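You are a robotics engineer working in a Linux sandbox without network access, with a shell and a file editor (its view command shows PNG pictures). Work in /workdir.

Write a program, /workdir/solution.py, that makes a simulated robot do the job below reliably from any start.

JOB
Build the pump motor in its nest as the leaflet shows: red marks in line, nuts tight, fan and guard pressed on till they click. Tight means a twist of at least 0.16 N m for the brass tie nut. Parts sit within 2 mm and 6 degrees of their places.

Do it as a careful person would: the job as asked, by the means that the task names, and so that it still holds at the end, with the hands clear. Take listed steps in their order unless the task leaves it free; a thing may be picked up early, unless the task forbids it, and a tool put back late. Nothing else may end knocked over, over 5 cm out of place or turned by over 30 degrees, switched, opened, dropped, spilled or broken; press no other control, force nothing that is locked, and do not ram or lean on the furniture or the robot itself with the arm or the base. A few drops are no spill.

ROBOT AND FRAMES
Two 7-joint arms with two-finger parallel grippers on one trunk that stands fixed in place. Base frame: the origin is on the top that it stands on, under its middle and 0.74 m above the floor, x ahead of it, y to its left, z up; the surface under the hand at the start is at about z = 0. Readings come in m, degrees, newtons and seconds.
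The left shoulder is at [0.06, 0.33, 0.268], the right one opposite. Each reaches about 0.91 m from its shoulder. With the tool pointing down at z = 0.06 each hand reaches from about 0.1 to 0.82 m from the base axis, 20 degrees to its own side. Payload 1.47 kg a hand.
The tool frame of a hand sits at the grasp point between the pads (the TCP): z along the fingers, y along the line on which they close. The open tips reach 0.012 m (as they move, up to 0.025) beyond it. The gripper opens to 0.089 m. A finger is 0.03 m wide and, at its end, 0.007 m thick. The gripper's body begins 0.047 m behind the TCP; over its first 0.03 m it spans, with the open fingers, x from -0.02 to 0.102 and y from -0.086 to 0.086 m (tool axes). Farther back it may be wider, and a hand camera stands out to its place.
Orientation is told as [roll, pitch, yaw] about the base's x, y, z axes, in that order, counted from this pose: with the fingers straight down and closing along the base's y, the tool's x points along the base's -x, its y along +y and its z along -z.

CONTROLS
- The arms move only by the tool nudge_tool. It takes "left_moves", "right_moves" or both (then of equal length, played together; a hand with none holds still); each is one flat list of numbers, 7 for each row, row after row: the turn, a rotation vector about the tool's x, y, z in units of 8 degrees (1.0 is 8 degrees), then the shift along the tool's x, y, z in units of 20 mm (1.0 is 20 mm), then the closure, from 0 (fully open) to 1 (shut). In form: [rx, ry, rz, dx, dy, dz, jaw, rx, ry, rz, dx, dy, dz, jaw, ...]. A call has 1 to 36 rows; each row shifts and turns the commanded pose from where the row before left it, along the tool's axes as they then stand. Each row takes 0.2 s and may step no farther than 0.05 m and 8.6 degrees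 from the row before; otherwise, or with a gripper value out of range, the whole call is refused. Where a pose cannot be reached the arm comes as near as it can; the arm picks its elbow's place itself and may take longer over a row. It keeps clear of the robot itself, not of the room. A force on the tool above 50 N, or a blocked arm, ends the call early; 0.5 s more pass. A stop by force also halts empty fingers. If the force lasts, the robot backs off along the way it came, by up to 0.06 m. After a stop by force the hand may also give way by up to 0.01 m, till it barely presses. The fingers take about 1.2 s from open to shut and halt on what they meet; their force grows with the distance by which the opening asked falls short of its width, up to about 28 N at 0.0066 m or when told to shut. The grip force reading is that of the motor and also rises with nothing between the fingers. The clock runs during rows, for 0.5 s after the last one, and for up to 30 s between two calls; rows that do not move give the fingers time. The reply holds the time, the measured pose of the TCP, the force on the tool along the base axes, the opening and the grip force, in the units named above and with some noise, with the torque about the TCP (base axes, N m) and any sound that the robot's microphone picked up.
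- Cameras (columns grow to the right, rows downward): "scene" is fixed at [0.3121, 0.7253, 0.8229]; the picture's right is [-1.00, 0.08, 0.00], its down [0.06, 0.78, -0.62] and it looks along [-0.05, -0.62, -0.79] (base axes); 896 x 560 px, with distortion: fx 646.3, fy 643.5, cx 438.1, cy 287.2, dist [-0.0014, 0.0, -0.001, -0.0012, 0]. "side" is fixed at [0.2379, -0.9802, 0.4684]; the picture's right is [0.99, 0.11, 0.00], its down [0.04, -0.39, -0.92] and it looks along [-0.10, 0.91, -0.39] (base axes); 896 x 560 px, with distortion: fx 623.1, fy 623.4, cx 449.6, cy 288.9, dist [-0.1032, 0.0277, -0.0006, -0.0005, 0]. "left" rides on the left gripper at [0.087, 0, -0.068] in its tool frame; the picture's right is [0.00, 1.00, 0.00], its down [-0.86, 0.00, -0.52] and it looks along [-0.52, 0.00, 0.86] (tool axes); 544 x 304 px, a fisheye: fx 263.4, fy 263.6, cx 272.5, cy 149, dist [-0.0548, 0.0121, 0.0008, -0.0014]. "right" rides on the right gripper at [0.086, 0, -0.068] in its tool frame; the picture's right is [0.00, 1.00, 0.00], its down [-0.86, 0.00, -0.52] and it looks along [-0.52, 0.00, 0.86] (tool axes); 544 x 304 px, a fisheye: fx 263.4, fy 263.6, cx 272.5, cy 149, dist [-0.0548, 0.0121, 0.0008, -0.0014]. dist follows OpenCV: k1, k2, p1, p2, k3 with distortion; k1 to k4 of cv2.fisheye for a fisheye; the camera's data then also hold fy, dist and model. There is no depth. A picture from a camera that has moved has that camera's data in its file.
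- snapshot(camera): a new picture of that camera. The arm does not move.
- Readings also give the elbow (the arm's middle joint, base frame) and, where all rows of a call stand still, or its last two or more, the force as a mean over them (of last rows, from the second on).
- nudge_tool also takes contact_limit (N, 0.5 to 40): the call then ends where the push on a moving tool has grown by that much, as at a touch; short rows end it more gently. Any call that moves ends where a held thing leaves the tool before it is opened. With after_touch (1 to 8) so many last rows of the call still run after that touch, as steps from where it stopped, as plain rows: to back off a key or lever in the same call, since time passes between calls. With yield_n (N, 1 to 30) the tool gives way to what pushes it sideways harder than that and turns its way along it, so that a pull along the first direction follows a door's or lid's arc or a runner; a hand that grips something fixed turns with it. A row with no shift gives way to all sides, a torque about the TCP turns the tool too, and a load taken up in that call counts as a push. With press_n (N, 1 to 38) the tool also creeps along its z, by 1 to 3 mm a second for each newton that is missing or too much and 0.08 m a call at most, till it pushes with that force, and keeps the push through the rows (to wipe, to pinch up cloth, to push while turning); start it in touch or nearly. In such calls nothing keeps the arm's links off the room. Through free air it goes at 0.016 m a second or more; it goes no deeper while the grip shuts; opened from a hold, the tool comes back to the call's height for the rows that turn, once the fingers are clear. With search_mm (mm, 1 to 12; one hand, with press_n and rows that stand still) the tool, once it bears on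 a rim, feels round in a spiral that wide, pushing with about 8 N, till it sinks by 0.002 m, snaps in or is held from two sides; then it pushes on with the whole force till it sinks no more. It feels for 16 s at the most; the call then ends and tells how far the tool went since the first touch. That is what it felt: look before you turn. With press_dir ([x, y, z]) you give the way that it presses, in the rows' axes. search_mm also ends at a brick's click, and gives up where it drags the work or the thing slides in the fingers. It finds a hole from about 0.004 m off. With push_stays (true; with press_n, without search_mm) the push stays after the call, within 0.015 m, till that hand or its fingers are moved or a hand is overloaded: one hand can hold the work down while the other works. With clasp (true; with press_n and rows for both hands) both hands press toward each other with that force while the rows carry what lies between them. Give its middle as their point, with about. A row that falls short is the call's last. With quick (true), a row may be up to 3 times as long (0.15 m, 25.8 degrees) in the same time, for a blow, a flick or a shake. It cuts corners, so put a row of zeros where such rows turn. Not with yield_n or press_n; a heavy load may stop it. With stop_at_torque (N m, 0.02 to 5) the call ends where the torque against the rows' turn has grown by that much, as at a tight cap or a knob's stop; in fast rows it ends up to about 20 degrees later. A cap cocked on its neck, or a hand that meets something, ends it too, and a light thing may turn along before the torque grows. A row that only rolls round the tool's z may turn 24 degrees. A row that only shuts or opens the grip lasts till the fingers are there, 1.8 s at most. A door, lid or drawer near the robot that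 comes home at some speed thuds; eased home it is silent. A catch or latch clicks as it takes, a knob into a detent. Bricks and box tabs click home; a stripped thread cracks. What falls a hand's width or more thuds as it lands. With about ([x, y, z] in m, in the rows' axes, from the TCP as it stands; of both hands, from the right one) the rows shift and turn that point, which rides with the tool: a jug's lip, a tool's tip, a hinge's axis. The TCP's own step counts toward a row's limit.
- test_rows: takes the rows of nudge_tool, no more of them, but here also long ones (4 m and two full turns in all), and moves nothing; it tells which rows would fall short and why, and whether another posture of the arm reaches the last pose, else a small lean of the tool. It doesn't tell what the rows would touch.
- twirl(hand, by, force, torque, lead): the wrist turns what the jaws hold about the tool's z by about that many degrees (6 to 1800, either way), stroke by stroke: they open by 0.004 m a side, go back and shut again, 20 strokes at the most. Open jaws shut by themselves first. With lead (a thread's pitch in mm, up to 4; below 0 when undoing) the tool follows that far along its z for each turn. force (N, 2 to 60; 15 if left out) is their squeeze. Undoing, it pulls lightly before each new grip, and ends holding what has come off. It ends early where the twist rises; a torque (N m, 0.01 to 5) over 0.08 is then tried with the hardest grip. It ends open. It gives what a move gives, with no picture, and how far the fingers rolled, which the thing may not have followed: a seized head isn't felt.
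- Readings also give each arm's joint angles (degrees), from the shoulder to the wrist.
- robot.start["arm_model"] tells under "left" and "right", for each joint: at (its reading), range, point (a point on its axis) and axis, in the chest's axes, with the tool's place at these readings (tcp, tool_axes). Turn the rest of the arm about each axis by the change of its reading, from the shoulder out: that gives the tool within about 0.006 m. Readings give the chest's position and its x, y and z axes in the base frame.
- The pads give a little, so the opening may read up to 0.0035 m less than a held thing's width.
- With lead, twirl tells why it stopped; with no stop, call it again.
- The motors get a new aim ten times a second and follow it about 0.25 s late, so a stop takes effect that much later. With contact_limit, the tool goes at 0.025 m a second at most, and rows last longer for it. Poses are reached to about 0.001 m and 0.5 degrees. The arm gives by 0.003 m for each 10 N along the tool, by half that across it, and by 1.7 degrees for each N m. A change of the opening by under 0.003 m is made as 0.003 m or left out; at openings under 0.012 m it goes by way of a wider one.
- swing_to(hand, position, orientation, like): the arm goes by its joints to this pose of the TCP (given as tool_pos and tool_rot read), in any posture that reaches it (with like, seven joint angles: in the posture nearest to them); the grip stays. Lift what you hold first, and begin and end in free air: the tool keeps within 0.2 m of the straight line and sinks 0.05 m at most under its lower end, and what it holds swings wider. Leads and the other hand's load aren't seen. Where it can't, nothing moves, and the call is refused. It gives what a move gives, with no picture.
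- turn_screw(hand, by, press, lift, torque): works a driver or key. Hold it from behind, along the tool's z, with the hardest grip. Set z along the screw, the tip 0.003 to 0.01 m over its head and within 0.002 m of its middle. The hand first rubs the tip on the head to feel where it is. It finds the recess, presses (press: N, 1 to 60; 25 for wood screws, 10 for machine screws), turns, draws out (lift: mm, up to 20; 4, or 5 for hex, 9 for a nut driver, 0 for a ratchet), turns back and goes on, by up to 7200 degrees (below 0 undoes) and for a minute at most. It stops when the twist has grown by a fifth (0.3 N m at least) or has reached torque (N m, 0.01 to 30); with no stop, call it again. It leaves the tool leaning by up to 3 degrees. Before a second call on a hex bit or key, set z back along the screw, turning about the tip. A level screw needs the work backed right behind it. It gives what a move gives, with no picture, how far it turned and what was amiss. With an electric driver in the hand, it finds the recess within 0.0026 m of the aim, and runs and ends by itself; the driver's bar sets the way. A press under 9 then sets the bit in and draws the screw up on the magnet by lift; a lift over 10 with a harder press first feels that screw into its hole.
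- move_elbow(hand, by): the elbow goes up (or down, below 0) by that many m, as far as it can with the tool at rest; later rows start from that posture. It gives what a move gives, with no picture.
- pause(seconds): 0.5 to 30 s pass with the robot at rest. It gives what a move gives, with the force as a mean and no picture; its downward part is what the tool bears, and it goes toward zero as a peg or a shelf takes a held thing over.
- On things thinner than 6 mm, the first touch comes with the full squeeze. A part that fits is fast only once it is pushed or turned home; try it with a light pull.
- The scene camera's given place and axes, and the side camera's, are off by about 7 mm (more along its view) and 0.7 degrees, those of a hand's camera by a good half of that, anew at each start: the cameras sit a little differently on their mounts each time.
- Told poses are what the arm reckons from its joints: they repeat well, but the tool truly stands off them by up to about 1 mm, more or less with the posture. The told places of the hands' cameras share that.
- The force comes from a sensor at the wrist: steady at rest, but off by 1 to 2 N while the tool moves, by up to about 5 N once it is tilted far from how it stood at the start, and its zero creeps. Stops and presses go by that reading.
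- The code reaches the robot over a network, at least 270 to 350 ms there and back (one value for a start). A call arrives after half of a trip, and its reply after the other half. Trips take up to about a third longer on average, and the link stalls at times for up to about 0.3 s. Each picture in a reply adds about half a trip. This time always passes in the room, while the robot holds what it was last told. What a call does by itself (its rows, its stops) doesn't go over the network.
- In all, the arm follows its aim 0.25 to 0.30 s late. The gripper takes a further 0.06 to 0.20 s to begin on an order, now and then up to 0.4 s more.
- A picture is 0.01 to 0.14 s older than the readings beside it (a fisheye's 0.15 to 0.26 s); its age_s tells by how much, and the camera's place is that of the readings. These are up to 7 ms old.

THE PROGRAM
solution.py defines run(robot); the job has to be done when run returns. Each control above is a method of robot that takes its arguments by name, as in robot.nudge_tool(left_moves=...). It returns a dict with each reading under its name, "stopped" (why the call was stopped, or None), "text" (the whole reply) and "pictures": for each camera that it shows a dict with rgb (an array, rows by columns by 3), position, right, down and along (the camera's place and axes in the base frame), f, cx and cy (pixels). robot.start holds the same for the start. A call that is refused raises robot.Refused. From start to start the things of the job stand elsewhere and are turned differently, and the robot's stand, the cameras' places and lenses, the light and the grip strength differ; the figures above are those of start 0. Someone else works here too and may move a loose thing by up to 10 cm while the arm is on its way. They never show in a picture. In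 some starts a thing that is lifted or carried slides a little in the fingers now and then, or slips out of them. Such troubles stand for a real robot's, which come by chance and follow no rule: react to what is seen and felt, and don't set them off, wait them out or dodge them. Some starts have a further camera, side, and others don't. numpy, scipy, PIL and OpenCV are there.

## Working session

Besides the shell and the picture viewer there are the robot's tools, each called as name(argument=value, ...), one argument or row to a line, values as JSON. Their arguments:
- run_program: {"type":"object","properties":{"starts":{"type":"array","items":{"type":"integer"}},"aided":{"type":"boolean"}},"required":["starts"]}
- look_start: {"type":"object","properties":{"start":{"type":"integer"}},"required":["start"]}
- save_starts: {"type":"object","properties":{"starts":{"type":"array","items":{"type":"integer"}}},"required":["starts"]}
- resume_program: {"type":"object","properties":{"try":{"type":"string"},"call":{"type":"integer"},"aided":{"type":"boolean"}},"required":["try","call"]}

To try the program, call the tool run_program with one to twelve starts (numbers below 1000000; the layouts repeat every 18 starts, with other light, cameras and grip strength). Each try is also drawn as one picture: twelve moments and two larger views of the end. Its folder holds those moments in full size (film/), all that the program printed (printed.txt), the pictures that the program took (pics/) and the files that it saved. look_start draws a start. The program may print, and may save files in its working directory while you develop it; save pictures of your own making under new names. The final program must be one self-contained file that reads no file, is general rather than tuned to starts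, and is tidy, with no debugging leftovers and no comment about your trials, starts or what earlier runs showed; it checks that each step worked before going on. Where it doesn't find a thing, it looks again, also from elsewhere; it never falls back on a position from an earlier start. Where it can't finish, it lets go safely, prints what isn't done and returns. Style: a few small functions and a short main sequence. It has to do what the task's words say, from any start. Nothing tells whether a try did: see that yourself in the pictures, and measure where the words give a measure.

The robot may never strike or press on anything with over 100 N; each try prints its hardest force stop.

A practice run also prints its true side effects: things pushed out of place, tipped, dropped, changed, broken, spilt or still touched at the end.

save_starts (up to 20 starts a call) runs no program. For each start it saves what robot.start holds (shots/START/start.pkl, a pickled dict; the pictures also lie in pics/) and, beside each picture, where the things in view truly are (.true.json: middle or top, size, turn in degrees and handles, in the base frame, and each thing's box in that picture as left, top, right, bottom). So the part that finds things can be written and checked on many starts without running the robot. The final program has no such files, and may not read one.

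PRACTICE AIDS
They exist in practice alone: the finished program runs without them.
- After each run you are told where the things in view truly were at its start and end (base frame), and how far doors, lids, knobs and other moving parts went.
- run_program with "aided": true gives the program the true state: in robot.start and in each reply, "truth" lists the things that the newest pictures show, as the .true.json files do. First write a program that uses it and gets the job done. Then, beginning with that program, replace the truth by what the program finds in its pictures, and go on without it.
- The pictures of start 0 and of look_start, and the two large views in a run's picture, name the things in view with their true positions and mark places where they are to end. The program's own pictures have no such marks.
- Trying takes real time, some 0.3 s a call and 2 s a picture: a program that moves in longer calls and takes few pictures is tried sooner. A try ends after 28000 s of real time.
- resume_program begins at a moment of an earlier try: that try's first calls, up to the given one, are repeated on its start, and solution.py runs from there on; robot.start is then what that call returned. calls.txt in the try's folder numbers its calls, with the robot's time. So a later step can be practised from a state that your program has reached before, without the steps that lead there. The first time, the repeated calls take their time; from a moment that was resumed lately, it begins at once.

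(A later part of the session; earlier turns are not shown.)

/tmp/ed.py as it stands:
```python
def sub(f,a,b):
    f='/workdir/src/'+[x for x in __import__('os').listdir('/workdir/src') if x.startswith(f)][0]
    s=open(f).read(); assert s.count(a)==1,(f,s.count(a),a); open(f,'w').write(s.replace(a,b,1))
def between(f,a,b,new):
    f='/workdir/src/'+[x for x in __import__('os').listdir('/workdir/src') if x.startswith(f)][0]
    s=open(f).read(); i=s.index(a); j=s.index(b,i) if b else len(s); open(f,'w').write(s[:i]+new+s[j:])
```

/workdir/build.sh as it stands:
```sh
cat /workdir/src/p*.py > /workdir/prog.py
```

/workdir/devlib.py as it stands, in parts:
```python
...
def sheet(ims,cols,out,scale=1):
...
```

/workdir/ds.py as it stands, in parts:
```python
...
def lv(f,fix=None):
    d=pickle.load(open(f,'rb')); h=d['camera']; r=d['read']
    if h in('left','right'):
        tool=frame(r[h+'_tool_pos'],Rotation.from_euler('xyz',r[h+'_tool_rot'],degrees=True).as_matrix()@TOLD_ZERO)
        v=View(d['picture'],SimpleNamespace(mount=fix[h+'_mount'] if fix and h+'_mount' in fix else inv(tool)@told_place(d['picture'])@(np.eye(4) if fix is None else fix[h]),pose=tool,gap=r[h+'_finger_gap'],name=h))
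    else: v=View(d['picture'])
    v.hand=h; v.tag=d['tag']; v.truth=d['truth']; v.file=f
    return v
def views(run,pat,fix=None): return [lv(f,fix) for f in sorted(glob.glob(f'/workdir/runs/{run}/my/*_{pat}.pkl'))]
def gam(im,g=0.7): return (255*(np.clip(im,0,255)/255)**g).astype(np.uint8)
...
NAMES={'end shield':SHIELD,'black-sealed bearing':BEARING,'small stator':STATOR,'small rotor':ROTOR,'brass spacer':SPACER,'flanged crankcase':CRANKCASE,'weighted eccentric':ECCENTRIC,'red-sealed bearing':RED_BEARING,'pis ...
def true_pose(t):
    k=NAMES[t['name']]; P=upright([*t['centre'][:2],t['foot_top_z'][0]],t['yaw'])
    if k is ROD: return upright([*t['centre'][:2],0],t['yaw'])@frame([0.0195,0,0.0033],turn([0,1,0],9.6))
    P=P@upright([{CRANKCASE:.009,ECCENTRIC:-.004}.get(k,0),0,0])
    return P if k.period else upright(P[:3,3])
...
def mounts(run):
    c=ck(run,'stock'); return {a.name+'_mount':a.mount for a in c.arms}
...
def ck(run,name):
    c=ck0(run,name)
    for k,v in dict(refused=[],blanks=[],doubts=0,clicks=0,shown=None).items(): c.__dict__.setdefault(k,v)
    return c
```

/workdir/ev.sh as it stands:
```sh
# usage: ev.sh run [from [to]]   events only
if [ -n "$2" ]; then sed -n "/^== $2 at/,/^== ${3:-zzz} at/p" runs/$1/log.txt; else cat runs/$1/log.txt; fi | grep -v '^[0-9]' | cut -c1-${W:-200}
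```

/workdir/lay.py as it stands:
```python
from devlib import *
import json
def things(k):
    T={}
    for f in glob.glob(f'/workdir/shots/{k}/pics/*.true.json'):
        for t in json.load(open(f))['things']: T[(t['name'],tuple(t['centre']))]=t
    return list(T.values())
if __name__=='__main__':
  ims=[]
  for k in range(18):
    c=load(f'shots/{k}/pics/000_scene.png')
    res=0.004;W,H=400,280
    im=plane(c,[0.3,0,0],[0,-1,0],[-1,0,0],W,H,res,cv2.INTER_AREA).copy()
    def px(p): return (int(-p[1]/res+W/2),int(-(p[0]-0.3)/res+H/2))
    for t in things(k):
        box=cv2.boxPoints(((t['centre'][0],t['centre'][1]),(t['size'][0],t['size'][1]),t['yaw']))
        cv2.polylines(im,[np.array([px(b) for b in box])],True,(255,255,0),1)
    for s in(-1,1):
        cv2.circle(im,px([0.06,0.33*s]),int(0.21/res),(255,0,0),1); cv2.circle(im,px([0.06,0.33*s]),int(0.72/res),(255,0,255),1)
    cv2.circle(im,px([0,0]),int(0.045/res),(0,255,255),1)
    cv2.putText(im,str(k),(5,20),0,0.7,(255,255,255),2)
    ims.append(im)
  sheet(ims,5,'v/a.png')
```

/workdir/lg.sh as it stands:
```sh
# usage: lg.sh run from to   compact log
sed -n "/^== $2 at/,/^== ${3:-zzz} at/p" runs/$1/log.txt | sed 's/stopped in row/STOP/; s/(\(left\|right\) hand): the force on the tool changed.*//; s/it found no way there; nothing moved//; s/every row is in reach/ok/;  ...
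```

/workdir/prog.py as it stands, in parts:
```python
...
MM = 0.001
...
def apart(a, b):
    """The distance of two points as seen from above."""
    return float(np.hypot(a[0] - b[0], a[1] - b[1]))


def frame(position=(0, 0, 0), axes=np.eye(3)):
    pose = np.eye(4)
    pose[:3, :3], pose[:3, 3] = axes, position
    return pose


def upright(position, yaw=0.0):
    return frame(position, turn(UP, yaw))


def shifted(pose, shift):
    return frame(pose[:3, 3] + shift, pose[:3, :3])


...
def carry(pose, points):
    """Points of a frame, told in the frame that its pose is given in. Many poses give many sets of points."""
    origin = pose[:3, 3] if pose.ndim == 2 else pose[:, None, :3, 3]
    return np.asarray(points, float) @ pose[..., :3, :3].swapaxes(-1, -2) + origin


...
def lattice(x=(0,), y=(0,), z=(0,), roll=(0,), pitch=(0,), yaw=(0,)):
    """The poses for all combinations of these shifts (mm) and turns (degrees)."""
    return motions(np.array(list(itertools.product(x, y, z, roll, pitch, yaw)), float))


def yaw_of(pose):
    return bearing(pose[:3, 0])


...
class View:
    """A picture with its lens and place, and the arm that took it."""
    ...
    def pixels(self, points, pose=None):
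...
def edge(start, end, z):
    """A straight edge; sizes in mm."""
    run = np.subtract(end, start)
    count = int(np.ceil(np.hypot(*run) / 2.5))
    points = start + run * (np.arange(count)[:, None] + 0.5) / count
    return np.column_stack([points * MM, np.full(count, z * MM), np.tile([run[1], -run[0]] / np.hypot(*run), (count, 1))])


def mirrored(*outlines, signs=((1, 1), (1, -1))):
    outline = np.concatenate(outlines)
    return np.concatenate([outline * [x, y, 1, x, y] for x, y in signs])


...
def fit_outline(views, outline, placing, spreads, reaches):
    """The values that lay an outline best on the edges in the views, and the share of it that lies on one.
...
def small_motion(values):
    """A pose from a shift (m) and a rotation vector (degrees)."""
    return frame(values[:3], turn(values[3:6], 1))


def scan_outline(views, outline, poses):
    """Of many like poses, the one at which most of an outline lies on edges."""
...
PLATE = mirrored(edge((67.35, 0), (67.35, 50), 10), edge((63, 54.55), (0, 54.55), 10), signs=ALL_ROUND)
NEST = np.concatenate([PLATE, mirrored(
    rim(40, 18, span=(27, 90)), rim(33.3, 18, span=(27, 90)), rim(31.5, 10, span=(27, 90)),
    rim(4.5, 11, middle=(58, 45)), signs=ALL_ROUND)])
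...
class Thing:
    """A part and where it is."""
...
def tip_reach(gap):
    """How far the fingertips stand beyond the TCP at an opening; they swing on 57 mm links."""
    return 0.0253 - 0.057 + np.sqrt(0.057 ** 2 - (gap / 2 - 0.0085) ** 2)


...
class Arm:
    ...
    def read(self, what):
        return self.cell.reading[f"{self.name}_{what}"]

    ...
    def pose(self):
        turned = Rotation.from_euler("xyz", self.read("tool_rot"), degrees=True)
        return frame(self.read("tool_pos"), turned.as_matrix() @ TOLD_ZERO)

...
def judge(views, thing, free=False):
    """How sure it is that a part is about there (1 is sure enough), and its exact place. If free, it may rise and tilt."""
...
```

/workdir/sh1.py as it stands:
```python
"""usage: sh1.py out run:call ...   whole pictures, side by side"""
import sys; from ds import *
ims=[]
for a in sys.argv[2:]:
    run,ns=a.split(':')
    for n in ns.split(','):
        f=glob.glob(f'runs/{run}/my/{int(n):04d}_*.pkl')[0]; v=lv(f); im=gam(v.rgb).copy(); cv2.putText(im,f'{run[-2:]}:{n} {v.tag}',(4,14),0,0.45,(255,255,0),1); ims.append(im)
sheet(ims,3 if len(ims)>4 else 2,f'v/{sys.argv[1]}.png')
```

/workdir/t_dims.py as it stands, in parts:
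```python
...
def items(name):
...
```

```bash
cd /workdir && python sh1.py a 031_start169:962,967,970,982 031_start173:479 && cat src/p2*
```

```text
# ---------------------------------------------------------------- fitting outlines to pictures

# An outline is rows of: x, y, z of a point on a level edge, and x, y of the way across that edge.

def rim(radius, z, middle=(0, 0), span=(0, 360)):
    """A round edge; sizes in mm."""
    count = int(np.ceil((span[1] - span[0]) / 360 * np.clip(3 * radius, 12, 60)))
    out = np.array([direction(span[0] + (span[1] - span[0]) * (i + 0.5) / count)[:2] for i in range(count)])
    return np.column_stack([(middle + radius * out) * MM, np.full(count, z * MM), out])


def edge(start, end, z):
    """A straight edge; sizes in mm."""
    run = np.subtract(end, start)
    count = int(np.ceil(np.hypot(*run) / 2.5))
    points = start + run * (np.arange(count)[:, None] + 0.5) / count
    return np.column_stack([points * MM, np.full(count, z * MM), np.tile([run[1], -run[0]] / np.hypot(*run), (count, 1))])


def mirrored(*outlines, signs=((1, 1), (1, -1))):
    outline = np.concatenate(outlines)
    return np.concatenate([outline * [x, y, 1, x, y] for x, y in signs])


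def placed(outline, pose):
    return np.column_stack([carry(pose, outline[:, :3]), outline[:, 3:] @ pose[:2, :2].T])


ALL_ROUND = ((1, 1), (1, -1), (-1, 1), (-1, -1))


def edge_strength(view, pixels, normals):
    """How sharply the colour changes along the normals."""
    across = sum(sample(slope, pixels) * normals[..., i:i + 1] for i, slope in enumerate(view.slopes))
    return np.sqrt(np.mean(across ** 2, -1)) * (sample(view.usable, pixels) > 0.99)


def project_outline(view, camera, poses, outline):
    """The pixels of an outline's points, and the picture's directions across it, at one pose or many."""
    ahead = outline[:, :3] + 0.2 * MM * np.cross(UP, np.c_[outline[:, 3:], 0 * outline[:, 0]])
    pixels = view.pixels(carry(poses, outline[:, :3]), camera)
    along = view.pixels(carry(poses, ahead), camera) - pixels
    return pixels, along[..., ::-1] * [1, -1] / (norm(along, axis=-1, keepdims=True) + 1e-9)


def nearest_edges(view, pixels, normals, reach):
    """How far along its normal each pixel is from a strong edge, and how much that edge counts."""
    steps = np.arange(-np.ceil(2 * reach) - 1, np.ceil(2 * reach) + 2) / 2
    strength = edge_strength(view, pixels[:, None] + steps[:, None] * normals[:, None], normals[:, None])
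    before, here, after = strength[:, :-2], strength[:, 1:-1], strength[:, 2:]
    peaks = (here >= before) & (here > after) & (before > 0) & (after > 0)
    worth = peaks * here ** 2 / (here ** 2 + 16) * np.exp(-(steps[1:-1] / reach) ** 2)
    best = np.arange(len(pixels)), worth.argmax(1)
    between = (after - before)[best] / (2 * np.maximum((2 * here - before - after)[best], 1e-6))
    return steps[1:-1][best[1]] + np.clip(between, -1, 1) / 2, worth[best]


def fit_outline(views, outline, placing, spreads, reaches):
    """The values that lay an outline best on the edges in the views, and the share of it that lies on one.

    placing(values, view) gives the camera's and the part's pose; spreads tell how far from zero the values may be."""
    spreads = np.array(spreads, float)
    values = np.zeros(len(spreads))
    for reach in reaches:
        normal, pull, support, seen = np.diag(0.25 / spreads ** 2), -0.25 * values / spreads ** 2, 0, 0
        for view in views:
            pixels, normals = project_outline(view, *placing(values, view), outline)
            misses, weights = nearest_edges(view, pixels, normals, reach)
            slopes = []
            for nudge in np.diag(spreads * 0.01):
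                camera, pose = placing(values + nudge, view)
                slopes.append(np.sum((view.pixels(carry(pose, outline[:, :3]), camera) - pixels) * normals, 1))
            slopes = np.array(slopes) / (spreads[:, None] * 0.01)
            support += np.sum(weights * (np.abs(misses) < 0.8))
            seen += np.sum(sample(view.usable, pixels))
            weights /= 1 + (2.5 * misses / reach) ** 2
            normal, pull = normal + slopes * weights @ slopes.T, pull + slopes @ (weights * misses)
        values = values + np.linalg.solve(normal, pull)
    return values, support / max(seen, len(outline) / 2)


def small_motion(values):
    """A pose from a shift (m) and a rotation vector (degrees)."""
    return frame(values[:3], turn(values[3:6], 1))


def scan_outline(views, outline, poses):
    """Of many like poses, the one at which most of an outline lies on edges."""
    scores = np.zeros(len(poses))
    for view, some in itertools.product(views, np.array_split(np.arange(len(poses)), 1 + len(poses) // 200)):
        strength = edge_strength(view, *project_outline(view, view.pose, poses[some], outline))
        scores[some] += np.mean(strength / (strength + 5), 1)
    return poses[scores.argmax()]


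def fit_pose(views, outline, pose, spreads, reaches=(3, 2, 1.5, 1, 1)):
    """The worth and the pose of the best fit near a given pose. Spreads are in mm and degrees."""
    values, worth = fit_outline(views, outline, lambda values, view: (view.pose, pose @ small_motion(values)),
                                np.multiply(spreads, [MM] * 3 + [1] * 3), reaches)
    return worth, pose @ small_motion(values)


NEST_TOP = 10 * MM
PLATE = mirrored(edge((67.35, 0), (67.35, 50), 10), edge((63, 54.55), (0, 54.55), 10), signs=ALL_ROUND)
NEST = np.concatenate([PLATE, mirrored(
    rim(40, 18, span=(27, 90)), rim(33.3, 18, span=(27, 90)), rim(31.5, 10, span=(27, 90)),
    rim(4.5, 11, middle=(58, 45)), signs=ALL_ROUND)])


def calibrate(views, nest):
    """From views of the nest: a hand camera's true place on the hand, the nest's pose, and the fit's worth."""
    mount = views[0].arm.mount
    nearby = nest @ lattice(x=range(-22, 23, 2), y=range(-22, 23, 2), yaw=range(-10, 11, 2))
    found = [scan_outline([view], NEST, nearby) for view in views]
    nest = upright(np.median([pose[:3, 3] for pose in found], 0), np.median([yaw_of(pose) for pose in found]))

    def placing(values, view):
        return view.tool @ mount @ small_motion(values), nest @ upright([*values[6:8], 0], values[8])

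    for outline, reaches in ((PLATE, (14, 10, 8, 6, 4, 3)), (NEST, (3, 2, 1.5, 1, 1, 1))):
        values, worth = fit_outline(views, outline, placing, [5 * MM] * 3 + [0.6] * 3 + [5 * MM] * 2 + [2], reaches)
        mount, nest = mount @ small_motion(values), placing(values, views[0])[1]
    return mount, nest, worth
```

```bash
cd /workdir && cat > st4.py <<'E'
import re,glob,sys,numpy as np
for pat in sys.argv[1:]:
  for f in sorted(glob.glob(f'runs/{pat}_*/log.txt')):
    E={'left':[],'right':[]}; over=None; conf=None; cal=[]
    for l in open(f):
        if l.startswith('CAL'): cal.append((l.split()[1],l.split()[-1]))
        m=re.match(r'OVER (\S+) (\S+) rank (\d) lean (\S+) heading (\S+)',l)
        if m: over=m.groups(); conf=None
        m=re.match(r'CONFIRM (\S+) (\S+) .*ERR ([-\d.]+),([-\d.]+),',l)
        if m and 'truetilt' not in l: conf=m.groups()
        if l.startswith('TAKEN') and conf and over[2]=='0' and conf[1] not in('rod','eccen','crank'):
            h=np.radians(float(over[4])); d=np.array([float(conf[2]),float(conf[3])])
            E[over[1]].append((d@[np.cos(h),np.sin(h)],d@[-np.sin(h),np.cos(h)]))
    print(f.split('/')[1],cal,*[f"{a[0]} n{len(e)} {np.mean(e,0).round(1)} sd{np.std(e,0).round(1)}" for a,e in E.items() if e])
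E
python st4.py 031 027 024; cat src/p1*
```

```text
031_start164 [('6', '0.76'), ('5', '0.76')] l n11 [ 0.3 -0.8] sd[0.4 0.6] r n1 [0.3 0.7] sd[0. 0.]
031_start166 [('6', '0.77'), ('6', '0.75')] l n6 [-0.1  0.6] sd[0.6 0.5] r n7 [ 0.6 -2.1] sd[0.2 0.5]
031_start167 [('6', '0.8'), ('5', '0.82')] l n10 [ 0.1 -0.2] sd[0.7 0.3] r n2 [ 0.5 -0.3] sd[0.2 0.2]
031_start169 [('6', '0.78'), ('6', '0.67')] l n7 [ 0.4 -0.1] sd[0.4 0.3] r n4 [-0.7  2.7] sd[0.2 0.8]
031_start171 [('6', '0.82'), ('6', '0.83')] l n4 [-0.1 -0.1] sd[0.4 0.4] r n8 [ 0.4 -0.6] sd[0.5 0.2]
031_start172 [('6', '0.83'), ('6', '0.78')] l n3 [0.5 0.5] sd[0.4 0.1] r n1 [-1.6  0.2] sd[0. 0.]
031_start173 [('5', '0.7'), ('6', '0.79')] l n11 [-0.8 -0.1] sd[0.5 0.4] r n1 [-0.1  0.2] sd[0. 0.]
031_start174 [('6', '0.76'), ('6', '0.77')] l n2 [0.3 0.7] sd[0.7 0.2]
031_start175 [('6', '0.82'), ('5', '0.8')] l n12 [0.  0.2] sd[0.5 0.4]
031_start176 [('5', '0.78'), ('6', '0.77')] l n8 [-0.7 -0.3] sd[0.5 0.2] r n4 [0.3 0.3] sd[0.5 0.2]
031_start177 [('6', '0.8'), ('5', '0.79')] l n1 [-1.6 -1.4] sd[0. 0.] r n11 [ 0.7 -0.2] sd[0.5 0.4]
031_start178 [('6', '0.81'), ('6', '0.83')] l n2 [ 0.7 -0.1] sd[0.1 0. ] r n10 [0.2 0.2] sd[0.5 0.4]
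027_start144 [('6', '0.83'), ('6', '0.79')] l n9 [-0.3 -0.4] sd[0.4 0.4] r n3 [-0.1  0.4] sd[0.3 0.2]
027_start145 [('6', '0.82'), ('6', '0.81')] l n2 [ 1.3 -0.2] sd[0.2 0.3] r n10 [ 0.6 -0.3] sd[0.5 0.4]
027_start146 [('6', '0.75'), ('5', '0.72')] l n11 [0.6 1.3] sd[0.6 0.5] r n1 [0.3 1.1] sd[0. 0.]
027_start148 [('6', '0.79'), ('6', '0.79')]
027_start149 [('6', '0.83'), ('5', '0.81')] l n10 [ 0.9 -0.1] sd[0.6 0.3] r n2 [-0.4  0.3] sd[0.  0.3]
027_start150 [('6', '0.8'), ('6', '0.8')] l n5 [ 0.1 -0. ] sd[0.6 0.3] r n7 [-0.  -0.1] sd[0.4 0.4]
027_start151 [('6', '0.77'), ('6', '0.77')]
027_start152 [('6', '0.76'), ('6', '0.78')] l n4 [-0.6  0.3] sd[0.4 0.2] r n8 [0.2 0.3] sd[0.3 0.3]
027_start153 [('6', '0.77'), ('6', '0.82')] l n4 [-1.1 -1.9] sd[0.2 0.5] r n4 [ 0.1 -0.6] sd[0.4 0.4]
027_start157 [('6', '0.83'), ('5', '0.8')] l n8 [0.3 0.6] sd[0.6 0.4]
027_start158 [('5', '0.77'), ('6', '0.78')] l n9 [0.4 0.8] sd[0.5 0.2] r n4 [0.  0.2] sd[0.5 0.2]
027_start161 [('6', '0.82'), ('6', '0.81')] l n4 [ 0.1 -0.1] sd[0.5 0.2] r n8 [-0.   0.2] sd[0.4 0.4]
024_start126 [('6', '0.79'), ('6', '0.82')] l n9 [-0.  -0.1] sd[0.4 0.3] r n3 [0.6 0.6] sd[0.3 0.4]
024_start127 [('6', '0.78'), ('6', '0.82')] r n21 [0.4 1.1] sd[0.6 0.6]
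024_start128 [('6', '0.74'), ('5', '0.71')] l n10 [ 0.4 -0.1] sd[0.7 0.4] r n2 [0.2 0.7] sd[0.  0.2]
024_start129 [('6', '0.78'), ('5', '0.77')] l n14 [ 0.  -0.4] sd[0.6 0.3]
024_start131 [('6', '0.84'), ('5', '0.79')] l n3 [ 0.4 -0.5] sd[0.3 0.4]
024_start132 [('6', '0.78'), ('6', '0.82')] l n1 [-1.  -0.7] sd[0. 0.] r n6 [0.2 0.5] sd[0.3 0.5]
024_start136 [('6', '0.77'), ('6', '0.75')] l n3 [0.3 0.9] sd[0.6 0.1] r n9 [-0.  -0.1] sd[0.6 0.3]
024_start137 [('5', '0.74'), ('6', '0.78')] l n12 [-0.4 -0.6] sd[0.5 0.3] r n2 [0.3 0.2] sd[0.1 0.3]
024_start138 [('6', '0.81'), ('6', '0.81')] l n7 [0.  0.5] sd[0.4 0.3] r n6 [0.4 0.2] sd[0.5 0.3]
024_start140 [('5', '0.77'), ('6', '0.79')] l n1 [ 0.5 -0.4] sd[0. 0.] r n1 [-0.4  0.2] sd[0. 0.]
024_start141 [('5', '0.84'), ('5', '0.79')] l n2 [-0.1 -0.3] sd[0.6 0. ] r n10 [ 0.2 -0.2] sd[0.4 0.3]
024_start142 [('6', '0.78'), ('6', '0.81')] l n2 [ 0.8 -1.1] sd[0.2 0.5] r n10 [ 0.2 -0.5] sd[0.5 0.4]

# ---------------------------------------------------------------- pictures

METAL, BLACK, BRASS, COPPER, RED, BLUE, SHADOW, SHADE, BENCH = range(9)
PALETTE = np.array([(92, 89, 87), (34, 34, 34), (100, 86, 27), (95, 50, 25), (125, 42, 45),
                    (28, 79, 153), (14, 19, 14), (37, 53, 43), (50, 75, 60)], np.float32)
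CIRCLE = np.array([direction(degrees) for degrees in range(0, 360, 20)])


def tone(rgb):
    """Redness, blueness and brightness, counted from the bench's in steps that tell parts apart."""
    red, green, blue = np.moveaxis(np.log((rgb + 6) / (PALETTE[BENCH] + 6)), -1, 0)
    tones = np.stack([(red - green) / 0.4, (blue - green) / 0.45, green / 1.2], -1)
    return np.clip(tones, [-1.5, -2, -1], [2.7, 2, 0.2]).astype(np.float32)


def cleared(tones):
    plate = np.clip(2 - norm((tones - [0.97, 0.45, -0.5]) / [0.4, 0.4, 0.3], axis=-1), 0, 1)
    nest = np.clip(2 - norm((tones - [2.1, -0.45, 0]) / [0.6, 0.35, 0.6], axis=-1), 0, 1)
    return (tones * (1 - 0.85 * np.maximum(plate, nest)[..., None])).astype(np.float32)


def told_place(picture):
    axes = np.array([picture["right"], picture["down"], picture["along"]], float).T
    return frame(picture["position"], Rotation.from_matrix(axes).as_matrix())


class View:
    """A picture with its lens and place, and the arm that took it."""

    def __init__(self, picture, arm=None):
        self.picture, self.arm = picture, arm
        self.rgb = np.asarray(picture["rgb"])
        self.pose = arm.pose @ arm.mount if arm else told_place(picture)
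        self.usable = np.zeros(self.rgb.shape[:2], np.float32)
        self.usable[2:-2, 2:-2] = 1
        if arm:
            self.tool = arm.pose
            rows, columns = np.indices(self.usable.shape)
            self.usable[np.hypot(columns - picture["cx"], rows - picture["cy"]) > picture["f"]] = 0
            for corners in finger_boxes(arm.gap):
                outline = self.silhouette(carry(self.tool, corners))
                cv2.fillConvexPoly(self.usable, outline, 0)
                cv2.polylines(self.usable, [outline], True, 0, 5)

    @property
    def eye(self):
        return self.pose[:3, 3]

    def blurred(self, pixels):
        return cv2.GaussianBlur(self.rgb.astype(np.float32), (0, 0), pixels)

    def slopes(self):
        return [cv2.Scharr(self.blurred(0.6), -1, *order) / 32 for order in ((1, 0), (0, 1))]

    def tones(self):
        """The picture's tones, balanced by the bench in it."""
        rgb = self.blurred(0.5)
        rgb[(rgb[..., 1] > 235) & (rgb[..., 2] < 195)] = 2 * PALETTE[BRASS]     # glaring brass looks pale
        greenish = (norm(tone(rgb)[..., :2], axis=-1) < 0.55) & (rgb[..., 1] > 35) & (self.usable > 0)
        return tone(rgb * (PALETTE[BENCH] * 1.12 / np.median(rgb[greenish], 0) if greenish.sum() > 500 else 1))

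    def cleared(self):
        """The tones with the nest and the dark fixture plates taken for bench."""
        return cleared(self.tones)

    def silhouette(self, points):
        return cv2.convexHull(np.round(self.pixels(points)).astype(np.int32))

    def hide(self, cylinders, margin=2 * MM):
        """Leaves out what lies behind some upright cylinders."""
        for x, y, radius, bottom, top in cylinders:
            for ends in itertools.pairwise(np.linspace(bottom, top + margin, 2 + int((top - bottom) / 0.04))):
                points = np.concatenate([(radius + margin) * CIRCLE + (x, y, z) for z in ends])
                if np.any((points - self.eye) @ self.pose[:3, 2] > 0.4 * norm(points - self.eye, axis=1)):
                    cv2.fillConvexPoly(self.usable, self.silhouette(points), 0)

    def bare(self, points):
        """Whether the bench's green shows at these points, and whether they are in the picture at all."""
        pixels = self.pixels(points)
        return norm(sample(self.tones, pixels)[..., :2], axis=-1) < 0.5, sample(self.usable, pixels) > 0.99

    def pixels(self, points, pose=None):
        pose = self.pose if pose is None else pose
        x, y, z = np.moveaxis((points - pose[:3, 3]) @ pose[:3, :3], -1, 0)
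        lens, k = self.picture, self.picture["dist"]
        off = np.hypot(x, y) + 1e-12
        angle = np.arctan2(off, z)
        if lens["model"] == "fisheye":
            t = np.minimum(angle, 1.5)
            scale = t * np.polyval([*k[3::-1], 1], t * t) / off
            x, y = x * scale, y * scale
        else:
            scale = np.tan(np.minimum(angle, 0.85)) / off
            x, y = x * scale, y * scale
            r2 = x * x + y * y
            gain = 1 + r2 * (k[0] + r2 * (k[1] + r2 * k[4]))
            x, y = (x * gain + 2 * k[2] * x * y + k[3] * (r2 + 2 * x * x),
                    y * gain + 2 * k[3] * x * y + k[2] * (r2 + 2 * y * y))
        return np.stack([lens["f"] * x + lens["cx"], lens["fy"] * y + lens["cy"]], -1)


def sample(image, pixels, how=cv2.INTER_LINEAR):
    """The image's values at pixel places of any shape; zero outside it."""
    flat = pixels.reshape(-1, 2).astype(np.float32)
    padded = np.concatenate([flat, np.zeros((-len(flat) % 256, 2), np.float32)]).reshape(-1, 256, 2)
    values = cv2.remap(image, padded, None, how).reshape(-1, *image.shape[2:])
    return values[:len(flat)].reshape(*pixels.shape[:-1], *image.shape[2:])


def grid(middle, half, step):
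    """Points of a level square, indexed by x and then y."""
    steps = np.arange(-round(half / step), round(half / step) + 1) * step
    x, y = np.meshgrid(steps, steps, indexing="ij")
    return np.asarray(middle) + np.stack([x, y, 0 * x], -1)


def redness(rgb):
    """Above zero on the orange nest, below it on the green bench."""
    return (rgb[..., 0] - rgb[..., 1]) / (rgb[..., 0] + rgb[..., 1] + 20)


def spot_nest(views):
    """The nest's rough pose, with x toward the wall, or None."""
    step = 5 * MM
    points = grid([0.3, 0, 8 * MM], 0.55, step)
    layers = []
    for view in views:
        pixels = view.pixels(points)
        layers.append(np.clip(sample(redness(view.blurred(0.5)) * view.usable, pixels) / 0.1, -1, 1))
    best = (0.0, None)
    for yaw in range(-88, 90, 4):
        x, y, _ = np.moveaxis(np.abs(grid([0, 0, 0], 0.11, step) @ turn(UP, yaw)), -1, 0)
        beyond = np.maximum(x - 65 * MM, y - 52 * MM)
        inside, around = (beyond < 0) & (np.hypot(x, y) > 40 * MM), (beyond > 0) & (beyond < 18 * MM)
        kernel = (inside / inside.sum() - around / around.sum()).astype(np.float32) / 2
        score = sum(np.maximum(cv2.filter2D(layer, -1, kernel), 0) ** 3 for layer in layers)
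        peak = np.unravel_index(score.argmax(), score.shape)
        if score[peak] > best[0]:
            best = (score[peak], upright(points[peak] * [1, 1, 0], yaw))
    return best


def fit_leaflet(views, nest):
    """The pose behind the nest at which the foot of the leaflet's face stands out best from the bench, and its score."""
    deep, wide, high = LEAFLET
    aside, up = (each.ravel() for each in np.meshgrid(np.linspace(-0.245, 0.245, 22), (-0.09, -0.03, 0.03, 0.1, 0.2)))
    points = np.column_stack([(up - 1) * deep / 2 + np.minimum(up, 0) * deep, aside, np.maximum(up, 0) * high])
    inside, dice = (up > 0) & (np.abs(aside) < wide / 2), np.random.default_rng(0)
    middle, spreads = np.array([320, 0, 0, 0, 0, 0.0]), np.array([25, 55, 0, 0, 0, 10.0])
    for _ in range(8):
        values = dice.normal(middle, spreads, (400, 6))
        poses, scores = nest @ motions(values), 0
        for view in views:
            bare, seen = view.bare(carry(poses, points))
            shares = [np.sum((seen * (bare - 0.5))[:, zone], 1) / zone.sum() for zone in (inside, ~inside)]
            scores = scores + np.maximum(shares[1] - shares[0], 0) ** 2
        best = values[np.argsort(-scores)[:30]]
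        middle, spreads = best.mean(0), 0.3 * spreads + 0.8 * best.std(0)
    return scores.max(), poses[scores.argmax()]
```

View /workdir/v/a.png

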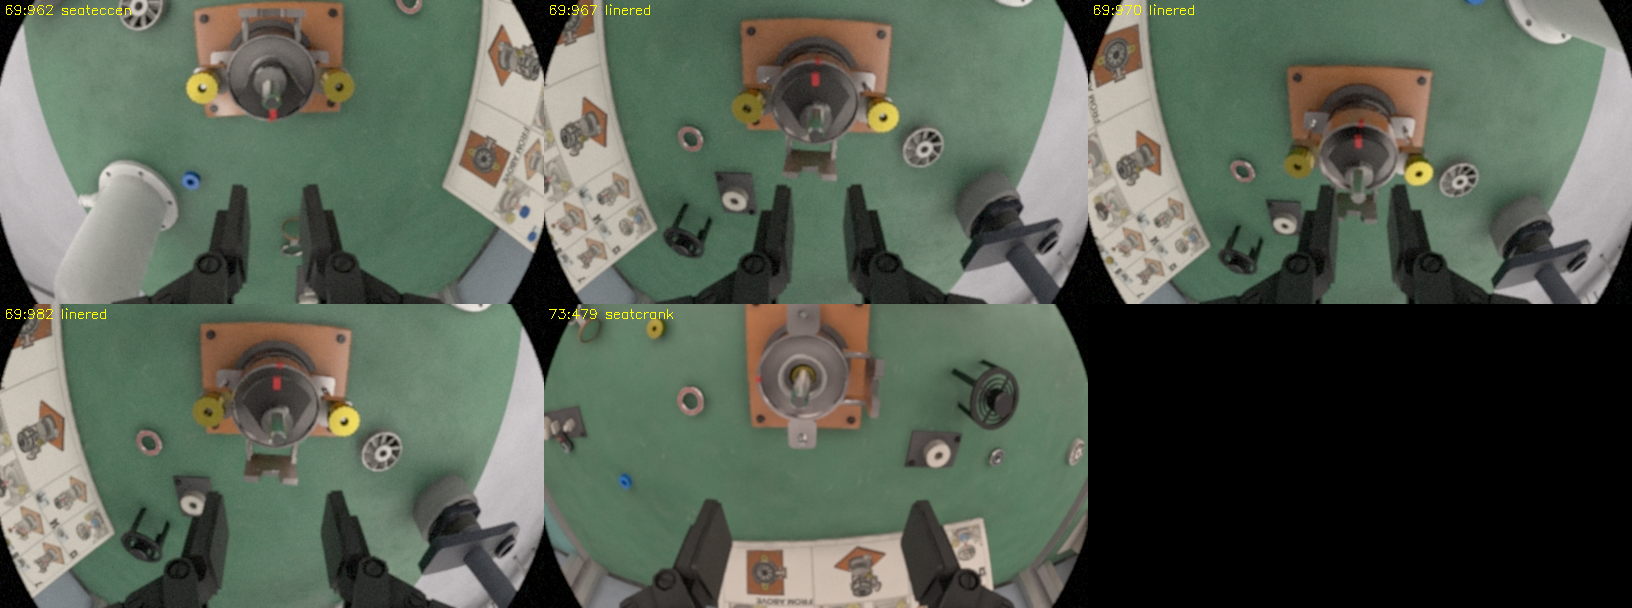

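```bash
cd /workdir && cp -r src src_old8 && cat > t9.py <<'E'
from ds import *
import sys
def bare(v):
    w=View(v.picture); w.pose=v.pose; w.tool=v.tool; return w
def tips(gap):
    return mirrored(edge((-13,gap/2/MM),(13,gap/2/MM),tip_reach(gap)/MM))
ims=[]
for run in sys.argv[1:]:
    fix=mounts(run); V=views(run,'cal',fix)
    for h in('left','right'):
        vs=[v for v in V if v.hand==h]; out=[]
        for v in vs:
            w=bare(v); o=tips(v.arm.gap)
            res=[]
            for half in (o[:len(o)//2],o[len(o)//2:]):
                val,worth=fit_outline([w],half,lambda x,view:(view.pose,view.tool@frame([0,x[0],0])),[5*MM],(9,6,3,2,1))
                res.append(val[0]*1e3)
            out.append((np.mean(res),res[0]-res[1]))
        out=np.array(out)
        print(run,h,'mid',np.median(out[:,0]).round(2),out[:,0].std().round(2),'width',np.median(out[:,1]).round(2),out[:,1].std().round(2))
        v=vs[0]; im=cv2.resize(gam(v.rgb)[160:300,130:420],None,fx=2.5,fy=2.5,interpolation=cv2.INTER_CUBIC)
        for p in v.pixels(carry(v.tool,tips(v.arm.gap)[:,:3])): cv2.circle(im,np.round((p-[130,160]+.5)*2.5-.5).astype(int),1,(255,255,0),-1)
        ims.append(im)
sheet(ims[:6],2,'v/a.png')
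E
python t9.py 031_start169 031_start166 027_start153 027_start146 031_start164 031_start171 031_start175 031_start178 024_start127 024_start136 027_start158 024_start137
```

```text
031_start169 left mid -0.15 0.01 width 3.27 0.02
031_start169 right mid -3.65 0.05 width 2.48 0.06
031_start166 left mid 0.11 0.06 width 3.28 0.33
031_start166 right mid 2.57 0.61 width 2.23 1.2
027_start153 left mid 1.82 1.06 width 1.64 2.09
027_start153 right mid 1.03 0.4 width 3.33 1.88
027_start146 left mid -1.13 0.41 width 2.4 0.82
027_start146 right mid -0.71 0.02 width 2.46 0.01
031_start164 left mid 1.5 0.05 width 2.7 0.06
031_start164 right mid -0.71 0.02 width 2.46 0.05
031_start171 left mid 0.4 0.67 width 3.49 1.33
031_start171 right mid 0.82 0.28 width 2.65 1.21
031_start175 left mid -0.34 0.01 width 2.74 0.03
031_start175 right mid -0.6 0.05 width 2.58 0.07
031_start178 left mid 0.21 0.31 width 2.81 0.62
031_start178 right mid 0.71 0.02 width 3.37 0.02
024_start127 left mid 0.59 0.02 width 2.65 0.02
024_start127 right mid -1.05 0.02 width 2.46 0.05
024_start136 left mid -0.61 0.04 width 3.11 0.03
024_start136 right mid 0.26 0.05 width 2.99 0.14
027_start158 left mid -0.43 0.12 width 2.75 0.21
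027_start158 right mid -0.33 0.24 width 2.93 0.49
024_start137 left mid 0.92 0.05 width 2.92 0.1
024_start137 right mid 0.15 0.01 width 2.82 0.03
```

View /workdir/v/a.png

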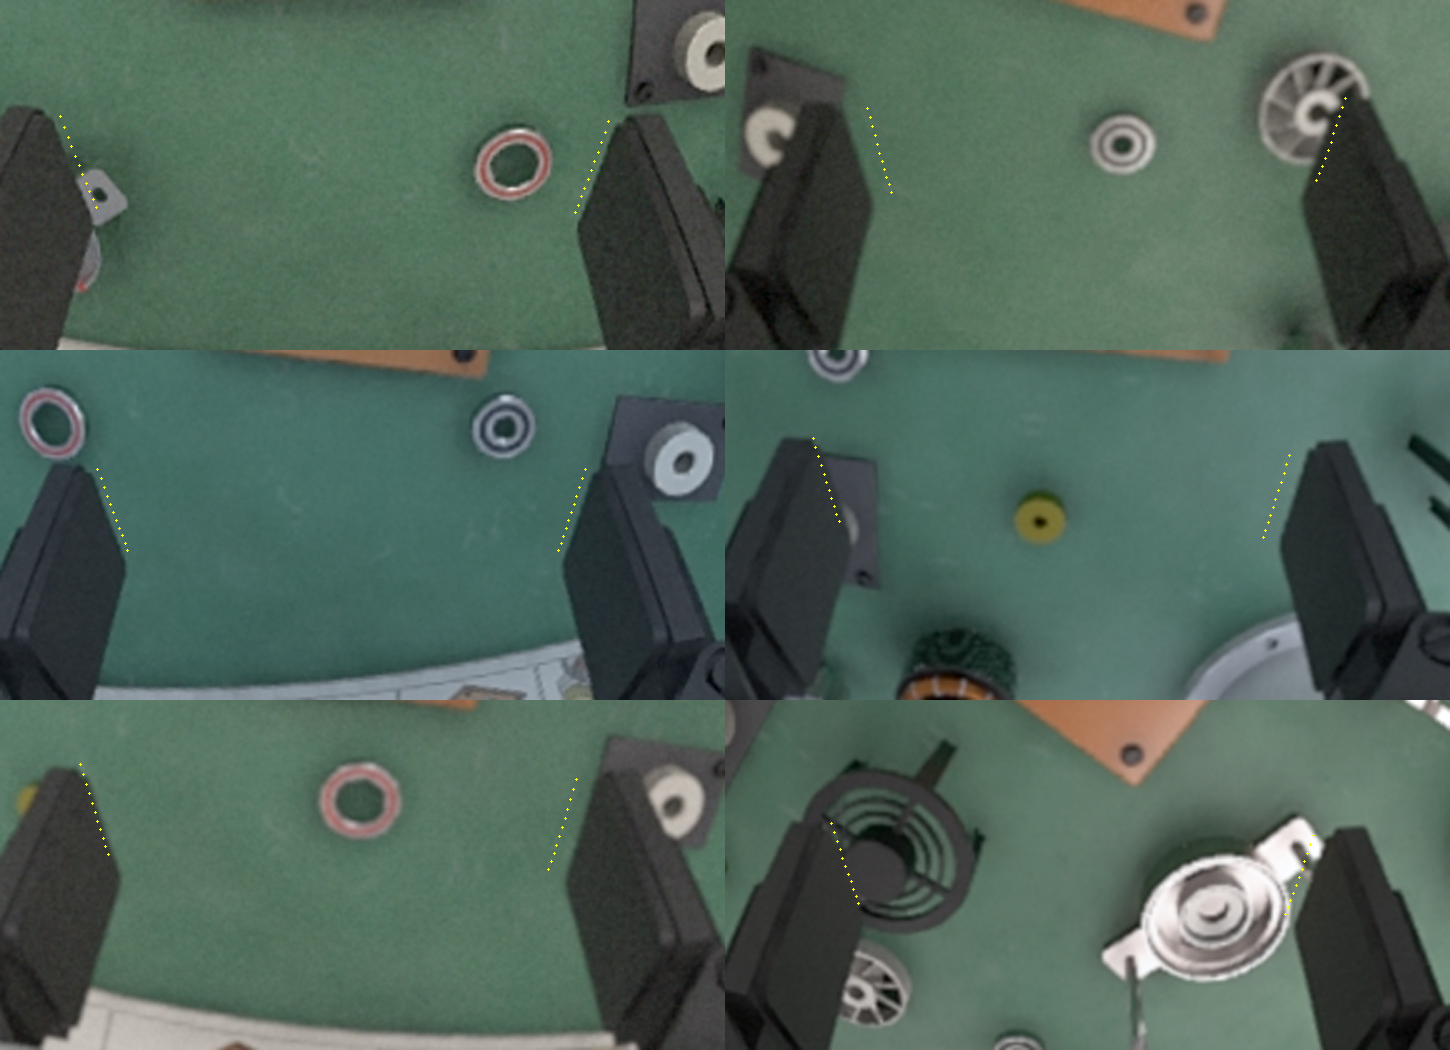

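```bash
cd /workdir && cat > e1.py <<'E'
from ed import *
between('p2_','def calibrate(views, nest):','    return mount, nest, worth\n','''def centred(views, mount, tips):
    """A hand camera's place on the hand, shifted till the open fingertips show evenly on both sides of their middle."""
    fingers = View({**views[0].picture, "rgb": np.median([view.rgb for view in views], 0)})
    fingers.pose, half = mount, views[0].arm.gap / 2 / MM + 1.4
    outline = mirrored(edge((-13, half), (13, half), 0))
    shown = scan_outline([fingers], outline, tips @ lattice(y=np.arange(-7, 7.1, 0.2), z=(-3, 0, 3)))
    return shifted(mount, [0, -shown[1, 3], 0])


def calibrate(views, nest):
    """From views of the nest: a hand camera's true place on the hand, the nest's pose, and the fit's worth."""
    mount, tips = views[0].arm.mount, frame([0, 0, tip_reach(views[0].arm.gap)])
    nearby = nest @ lattice(x=range(-22, 23, 2), y=range(-22, 23, 2), yaw=range(-10, 11, 2))
    found = [scan_outline([view], NEST, nearby) for view in views]
    nest = upright(np.median([pose[:3, 3] for pose in found], 0), np.median([yaw_of(pose) for pose in found]))

    def mounted(values):
        return tips @ small_motion(values) @ inv(tips) @ mount

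    def placing(values, view):
        return view.tool @ mounted(values), nest @ upright([*values[6:8], 0], values[8])

    for outline, reaches, aside in ((PLATE, (14, 10, 8, 6, 4, 3), 5 * MM), (NEST, (8, 6, 4, 3, 2, 1.5, 1, 1, 1), 0.01 * MM)):
        mount = mount if outline is PLATE else centred(views, mount, tips)
        values, worth = fit_outline(views, outline, placing, [5 * MM, aside, 5 * MM] + [0.6] * 3 + [5 * MM] * 2 + [2], reaches)
        mount, nest = mounted(values), placing(values, views[0])[1]
    return mount, nest, worth
''')
E
cat ed.py; python e1.py; sh build.sh; grep -n "return mount, nest, worth" prog.py; cat > t10.py <<'E'
from ds import *
import sys,re
from multiprocessing import Pool
def one(run):
    old=mounts(run); c=ck(run,'stock'); V=views(run,'cal'); new={}; s=run
    for h in('left','right'):
        vs=[v for v in V if v.hand==h]
        m,n,w=calibrate(vs,c.nest); new[h+'_mount']=m; s+=f' | {h[0]} w{w:.2f} dn{((n-c.nest)[:2,3]*1e3).round(1)}'
    E={}
    log=open(f'runs/{run}/log.txt').read().split('\n'); snap=over=None
    for l in log:
        m=re.match(r'OVER (\S+) (\S+) rank (\d) lean (\S+)',l)
        if m: over=m.groups()
        m=re.match(r'(\d+) snap \S+ take',l)
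        if m: snap=int(m[1])
        if l.startswith('TAKEN') and over[2]=='0' and over[0] not in('rod','eccen','crank'):
            f=glob.glob(f'runs/{run}/my/{snap:04d}_*.pkl')[0]
            for nm,fix in(('old',old),('new',new)):
                v=lv(f,fix); T=[t for t in v.truth if t['name'] in NAMES]
                t=min(T,key=lambda t:apart(t['centre'],v.tool[:3,3])); k=NAMES[t['name']]; P=true_pose(t)
                if t['tilt']>2: continue
                th=judge([v],Thing(k,P))[1]
                E.setdefault(v.hand,{}).setdefault(nm,[]).append(((th.position-P[:3,3])@v.tool[:3,:2])*1e3)
    for h,e in E.items():
        if len(e['old'])>=3: s+=f"\n     {h} n{len(e['old'])} old {np.mean(e['old'],0).round(1)} new {np.mean(e['new'],0).round(1)}"
    return s
with Pool(2) as p:
    for s in p.imap(one,sys.argv[1:]): print(s,flush=True)
E
OMP_NUM_THREADS=1 python t10.py 031_start169 031_start166 027_start153 027_start146 031_start164 031_start171 031_start175 031_start178 024_start127 024_start136 027_start158 024_start137 031_start173 031_start177
```

```text
def sub(f,a,b):
    f='/workdir/src/'+[x for x in __import__('os').listdir('/workdir/src') if x.startswith(f)][0]
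    s=open(f).read(); assert s.count(a)==1,(f,s.count(a),a); open(f,'w').write(s.replace(a,b,1))
def between(f,a,b,new):
    f='/workdir/src/'+[x for x in __import__('os').listdir('/workdir/src') if x.startswith(f)][0]
    s=open(f).read(); i=s.index(a); j=s.index(b,i) if b else len(s); open(f,'w').write(s[:i]+new+s[j:])
402:    return mount, nest, worth
403:    return mount, nest, worth
031_start169 | l w0.78 dn[ 0.8 -0.5] | r w0.66 dn[-0.  0.]
     left n7 old [0.4 0.1] new [0.4 0.2]
     right n4 old [-0.6 -2.9] new [-0.8 -0.8]
031_start166 | l w0.77 dn[-0.2 -0. ] | r w0.74 dn[ 0. -0.]
     left n6 old [-0.1 -0.4] new [-0.1 -0.7]
     right n7 old [0.5 2.3] new [0.5 0.5]
027_start153 | l w0.76 dn[-0.9  0.5] | r w0.81 dn[ 0. -0.]
     right n4 old [0.2 0.8] new [0.2 0.1]
     left n4 old [-1.1  2. ] new [-1.2  0.5]
027_start146 | l w0.75 dn[ 0.2 -0.7] | r w0.72 dn[-0.  0.]
     left n11 old [ 0.9 -1.5] new [ 1.  -0.9]
031_start164 | l w0.76 dn[ 0.1 -0.4] | r w0.76 dn[0. 0.]
     left n11 old [0.2 1.1] new [0.5 0.2]
031_start171 | l w0.82 dn[-0.2  0.3] | r w0.82 dn[ 0. -0.]
     right n8 old [0.5 0.7] new [0.5 0.2]
     left n4 old [-0.2  0.3] new [-0.3  0. ]
031_start175 | l w0.82 dn[-0.   0.2] | r w0.80 dn[0. 0.]
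     left n12 old [-0.1 -0.3] new [-0.3 -0.2]
031_start178 | l w0.81 dn[ 0.1 -0.1] | r w0.83 dn[ 0. -0.]
     right n10 old [ 0.4 -0.1] new [ 0.4 -0.3]
024_start127 | l w0.78 dn[ 0.4 -0.5] | r w0.82 dn[-0. -0.]
     right n21 old [ 0.5 -1.3] new [ 0.5 -0.7]
024_start136 | l w0.77 dn[0.3 0.4] | r w0.75 dn[-0. -0.]
     right n9 old [-0.   0.1] new [-0. -0.]
     left n3 old [ 0.2 -1. ] new [ 0.3 -0.7]
027_start158 | l w0.77 dn[0.3 0.2] | r w0.78 dn[-0. -0.]
     left n9 old [ 0.3 -0.8] new [ 0.3 -0.6]
     right n4 old [-0.2 -0.2] new [-0.1 -0. ]
024_start137 | l w0.74 dn[-0.6  0. ] | r w0.78 dn[0. 0.]
     left n12 old [-0.6  0.8] new [-0.6  0.1]
031_start173 | l w0.69 dn[-0.7 -0.5] | r w0.79 dn[0. 0.]
     left n11 old [-1.   0.1] new [-1. -0.]
031_start177 | l w0.79 dn[-0.7  0.3] | r w0.79 dn[ 0. -0.]
     right n11 old [0.7 0.2] new [ 0.7 -0.2]
```

```bash
cd /workdir && python - <<'E'
from ed import *
sub('p2_','    return mount, nest, worth\n    return mount, nest, worth\n','    return mount, nest, worth\n')
E
sh build.sh; W=150 sh ev.sh 031_start166 | grep -E -i "rod" | cut -c1-140 | head -70; grep -n "snap.*takerod" runs/031_start166/log.txt | awk '{print $1}' | cut -d: -f2 | tr '\n' ' '
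```

```text
INSPECT rod [ 0.286 -0.299] 1.46 rod [285.1 -298.5 3.4] y10 t10 ERR 0.9,0.1,0.1 y-0.3
LOCATED rod [285.1 -298.5 3.4] y10 t10 ERR 0.9,0.1,0.1 y-0.3
OVER rod right rank 0 lean -10 heading 10 crowd 0.45
CONFIRM 1.18 rod [284.8 -300.3 3.5] y11 t10 ERR 0.6,-1.7,0.2 y0.8
CONFIRM 1.06 rod [284.8 -300.7 3.5] y11 t10 ERR 0.6,-2.1,0.2 y0.9
PRINT Trying again: the fingers didn't get round the piston rod.
OVER rod right rank 0 lean 10 heading -169 crowd 0.39
CONFIRM 1.16 rod [283.6 -298.0 3.6] y10 t10 ERR -0.6,0.6,0.3 y0.3
CONFIRM 1.14 rod [283.6 -297.7 3.4] y12 t10 ERR -0.6,0.9,0.1 y1.5
PRINT Trying again: the fingers didn't get round the piston rod.
OVER rod left rank 0 lean -10 heading 12 crowd 0.46
CONFIRM 1.22 rod [285.5 -298.4 3.5] y10 t10 ERR 1.3,0.2,0.2 y-0.3
CONFIRM 1.13 rod [285.6 -298.4 4.2] y10 t10 ERR 1.4,0.2,0.9 y-0.3
PRINT Trying again: the fingers didn't close on the piston rod.
INSPECT rod [ 0.287 -0.298] 1.36 rod [286.0 -298.6 3.5] y13 t10 ERR -0.0,0.0,0.2 y0.1
LOCATED rod [286.0 -298.6 3.5] y13 t10 ERR -0.0,0.0,0.2 y0.1
OVER rod right rank 0 lean -10 heading 13 crowd 0.43
CONFIRM 1.18 rod [286.1 -300.2 3.5] y14 t10 ERR 0.1,-1.6,0.2 y1.5
CONFIRM 1.06 rod [286.2 -300.5 3.6] y15 t10 ERR 0.2,-1.9,0.3 y1.7
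PRINT Trying again: the fingers didn't get round the piston rod.
OVER rod left rank 0 lean 10 heading -165 crowd 0.35
CONFIRM 1.22 rod [285.8 -298.6 3.7] y13 t10 ERR -0.2,0.1,0.4 y-0.1
CONFIRM 1.16 rod [285.7 -298.4 3.8] y14 t10 ERR -0.3,0.2,0.5 y1.0
PRINT Trying again: the fingers didn't get round the piston rod.
OVER rod left rank 0 lean -10 heading 14 crowd 0.46
CONFIRM 1.23 rod [286.6 -298.7 3.9] y13 t10 ERR 0.6,-0.1,0.6 y-0.2
CONFIRM 1.14 rod [286.5 -298.7 3.4] y13 t10 ERR 0.5,-0.1,0.1 y-0.2
PRINT Trying again: the fingers didn't get round the piston rod.
OVER rod left rank 0 lean 10 heading -167 crowd 0.4
CONFIRM 1.18 rod [285.8 -298.5 3.3] y13 t10 ERR -0.2,0.1,-0.0 y-0.4
CONFIRM 1.16 rod [285.8 -298.4 3.2] y13 t10 ERR -0.2,0.2,-0.1 y-0.4
PRINT Trying again: the fingers didn't get round the piston rod.
OVER rod right rank 0 lean 10 heading -167 crowd 0.43
CONFIRM 1.22 rod [284.6 -298.2 3.3] y13 t10 ERR -1.4,0.4,0.0 y0.5
CONFIRM 1.09 rod [284.7 -297.8 3.3] y14 t10 ERR -1.3,0.8,-0.0 y1.0
PRINT Trying again: the fingers didn't get round the piston rod.
OVER rod right rank 1 lean 5 heading 14 crowd 0.34
CONFIRM 1.23 rod [286.1 -300.4 3.1] y15 t10 ERR 0.1,-1.8,-0.2 y2.2
CONFIRM 1.02 rod [286.3 -301.2 3.1] y14 t10 ERR 0.3,-2.6,-0.2 y1.4
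TAKEN right rod [326.1 -294.8 101.8] y14 t10 ERR -0.0,-0.5,98.5 y3.5
OVER rod right rank 0 lean -10 heading 45 crowd 0.0
CONFIRM 1.09 rod [359.8 -30.6 3.1] y43 t10 ERR 1.1,0.6,-0.2 y2.0
CONFIRM 1.03 rod [359.7 -30.9 3.0] y43 t10 ERR 1.0,0.3,-0.3 y2.3
TAKEN right rod [359.5 -31.1 101.6] y43 t10 ERR 0.8,0.1,98.3 y2.2
SEATED rod True TRUE shiel 0.5,0.7 z10 y-2 t0; black 0.5,0.7 z21 y-56 t0; black -0.5,0.7 z72 y28 t0; stato 0.5,0.7 z18 y-73 t0; rotor -0.5,0
837 840 849 852 866 869 892 895 908 911 920 923 932 935 947 950 959 962 984 987 
```

```bash
cd /workdir && python sh1.py a 031_start166:837,840,866,869,959,962; sh lg.sh 031_start166 840 844 | cut -c1-130;  sh lg.sh 031_start166 869 874 | cut -c1-130; sh lg.sh 031_start166 962 968 | cut -c1-130; python - <<'E'
from ds import *
v=lv(sorted(glob.glob('runs/031_start166/my/0840_*.pkl'))[0])
for t in v.truth:
    if apart(t['centre'],(0.27,-0.3))<0.12: print({k:t[k] for k in ('name','centre','size','yaw','tilt','foot_top_z') if k in t})
E
```

```text
{'name': 'piston rod', 'centre': [0.265, -0.302, 0.011], 'size': [0.079, 0.039, 0.034], 'yaw': 10.0, 'tilt': 8, 'foot_top_z': [-0.012, 0.034]}
{'name': 'blue collar', 'centre': [0.182, -0.329, 0.005], 'size': [0.022, 0.022, 0.01], 'yaw': 11.0, 'tilt': 0, 'foot_top_z': [0.0, 0.01]}
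```

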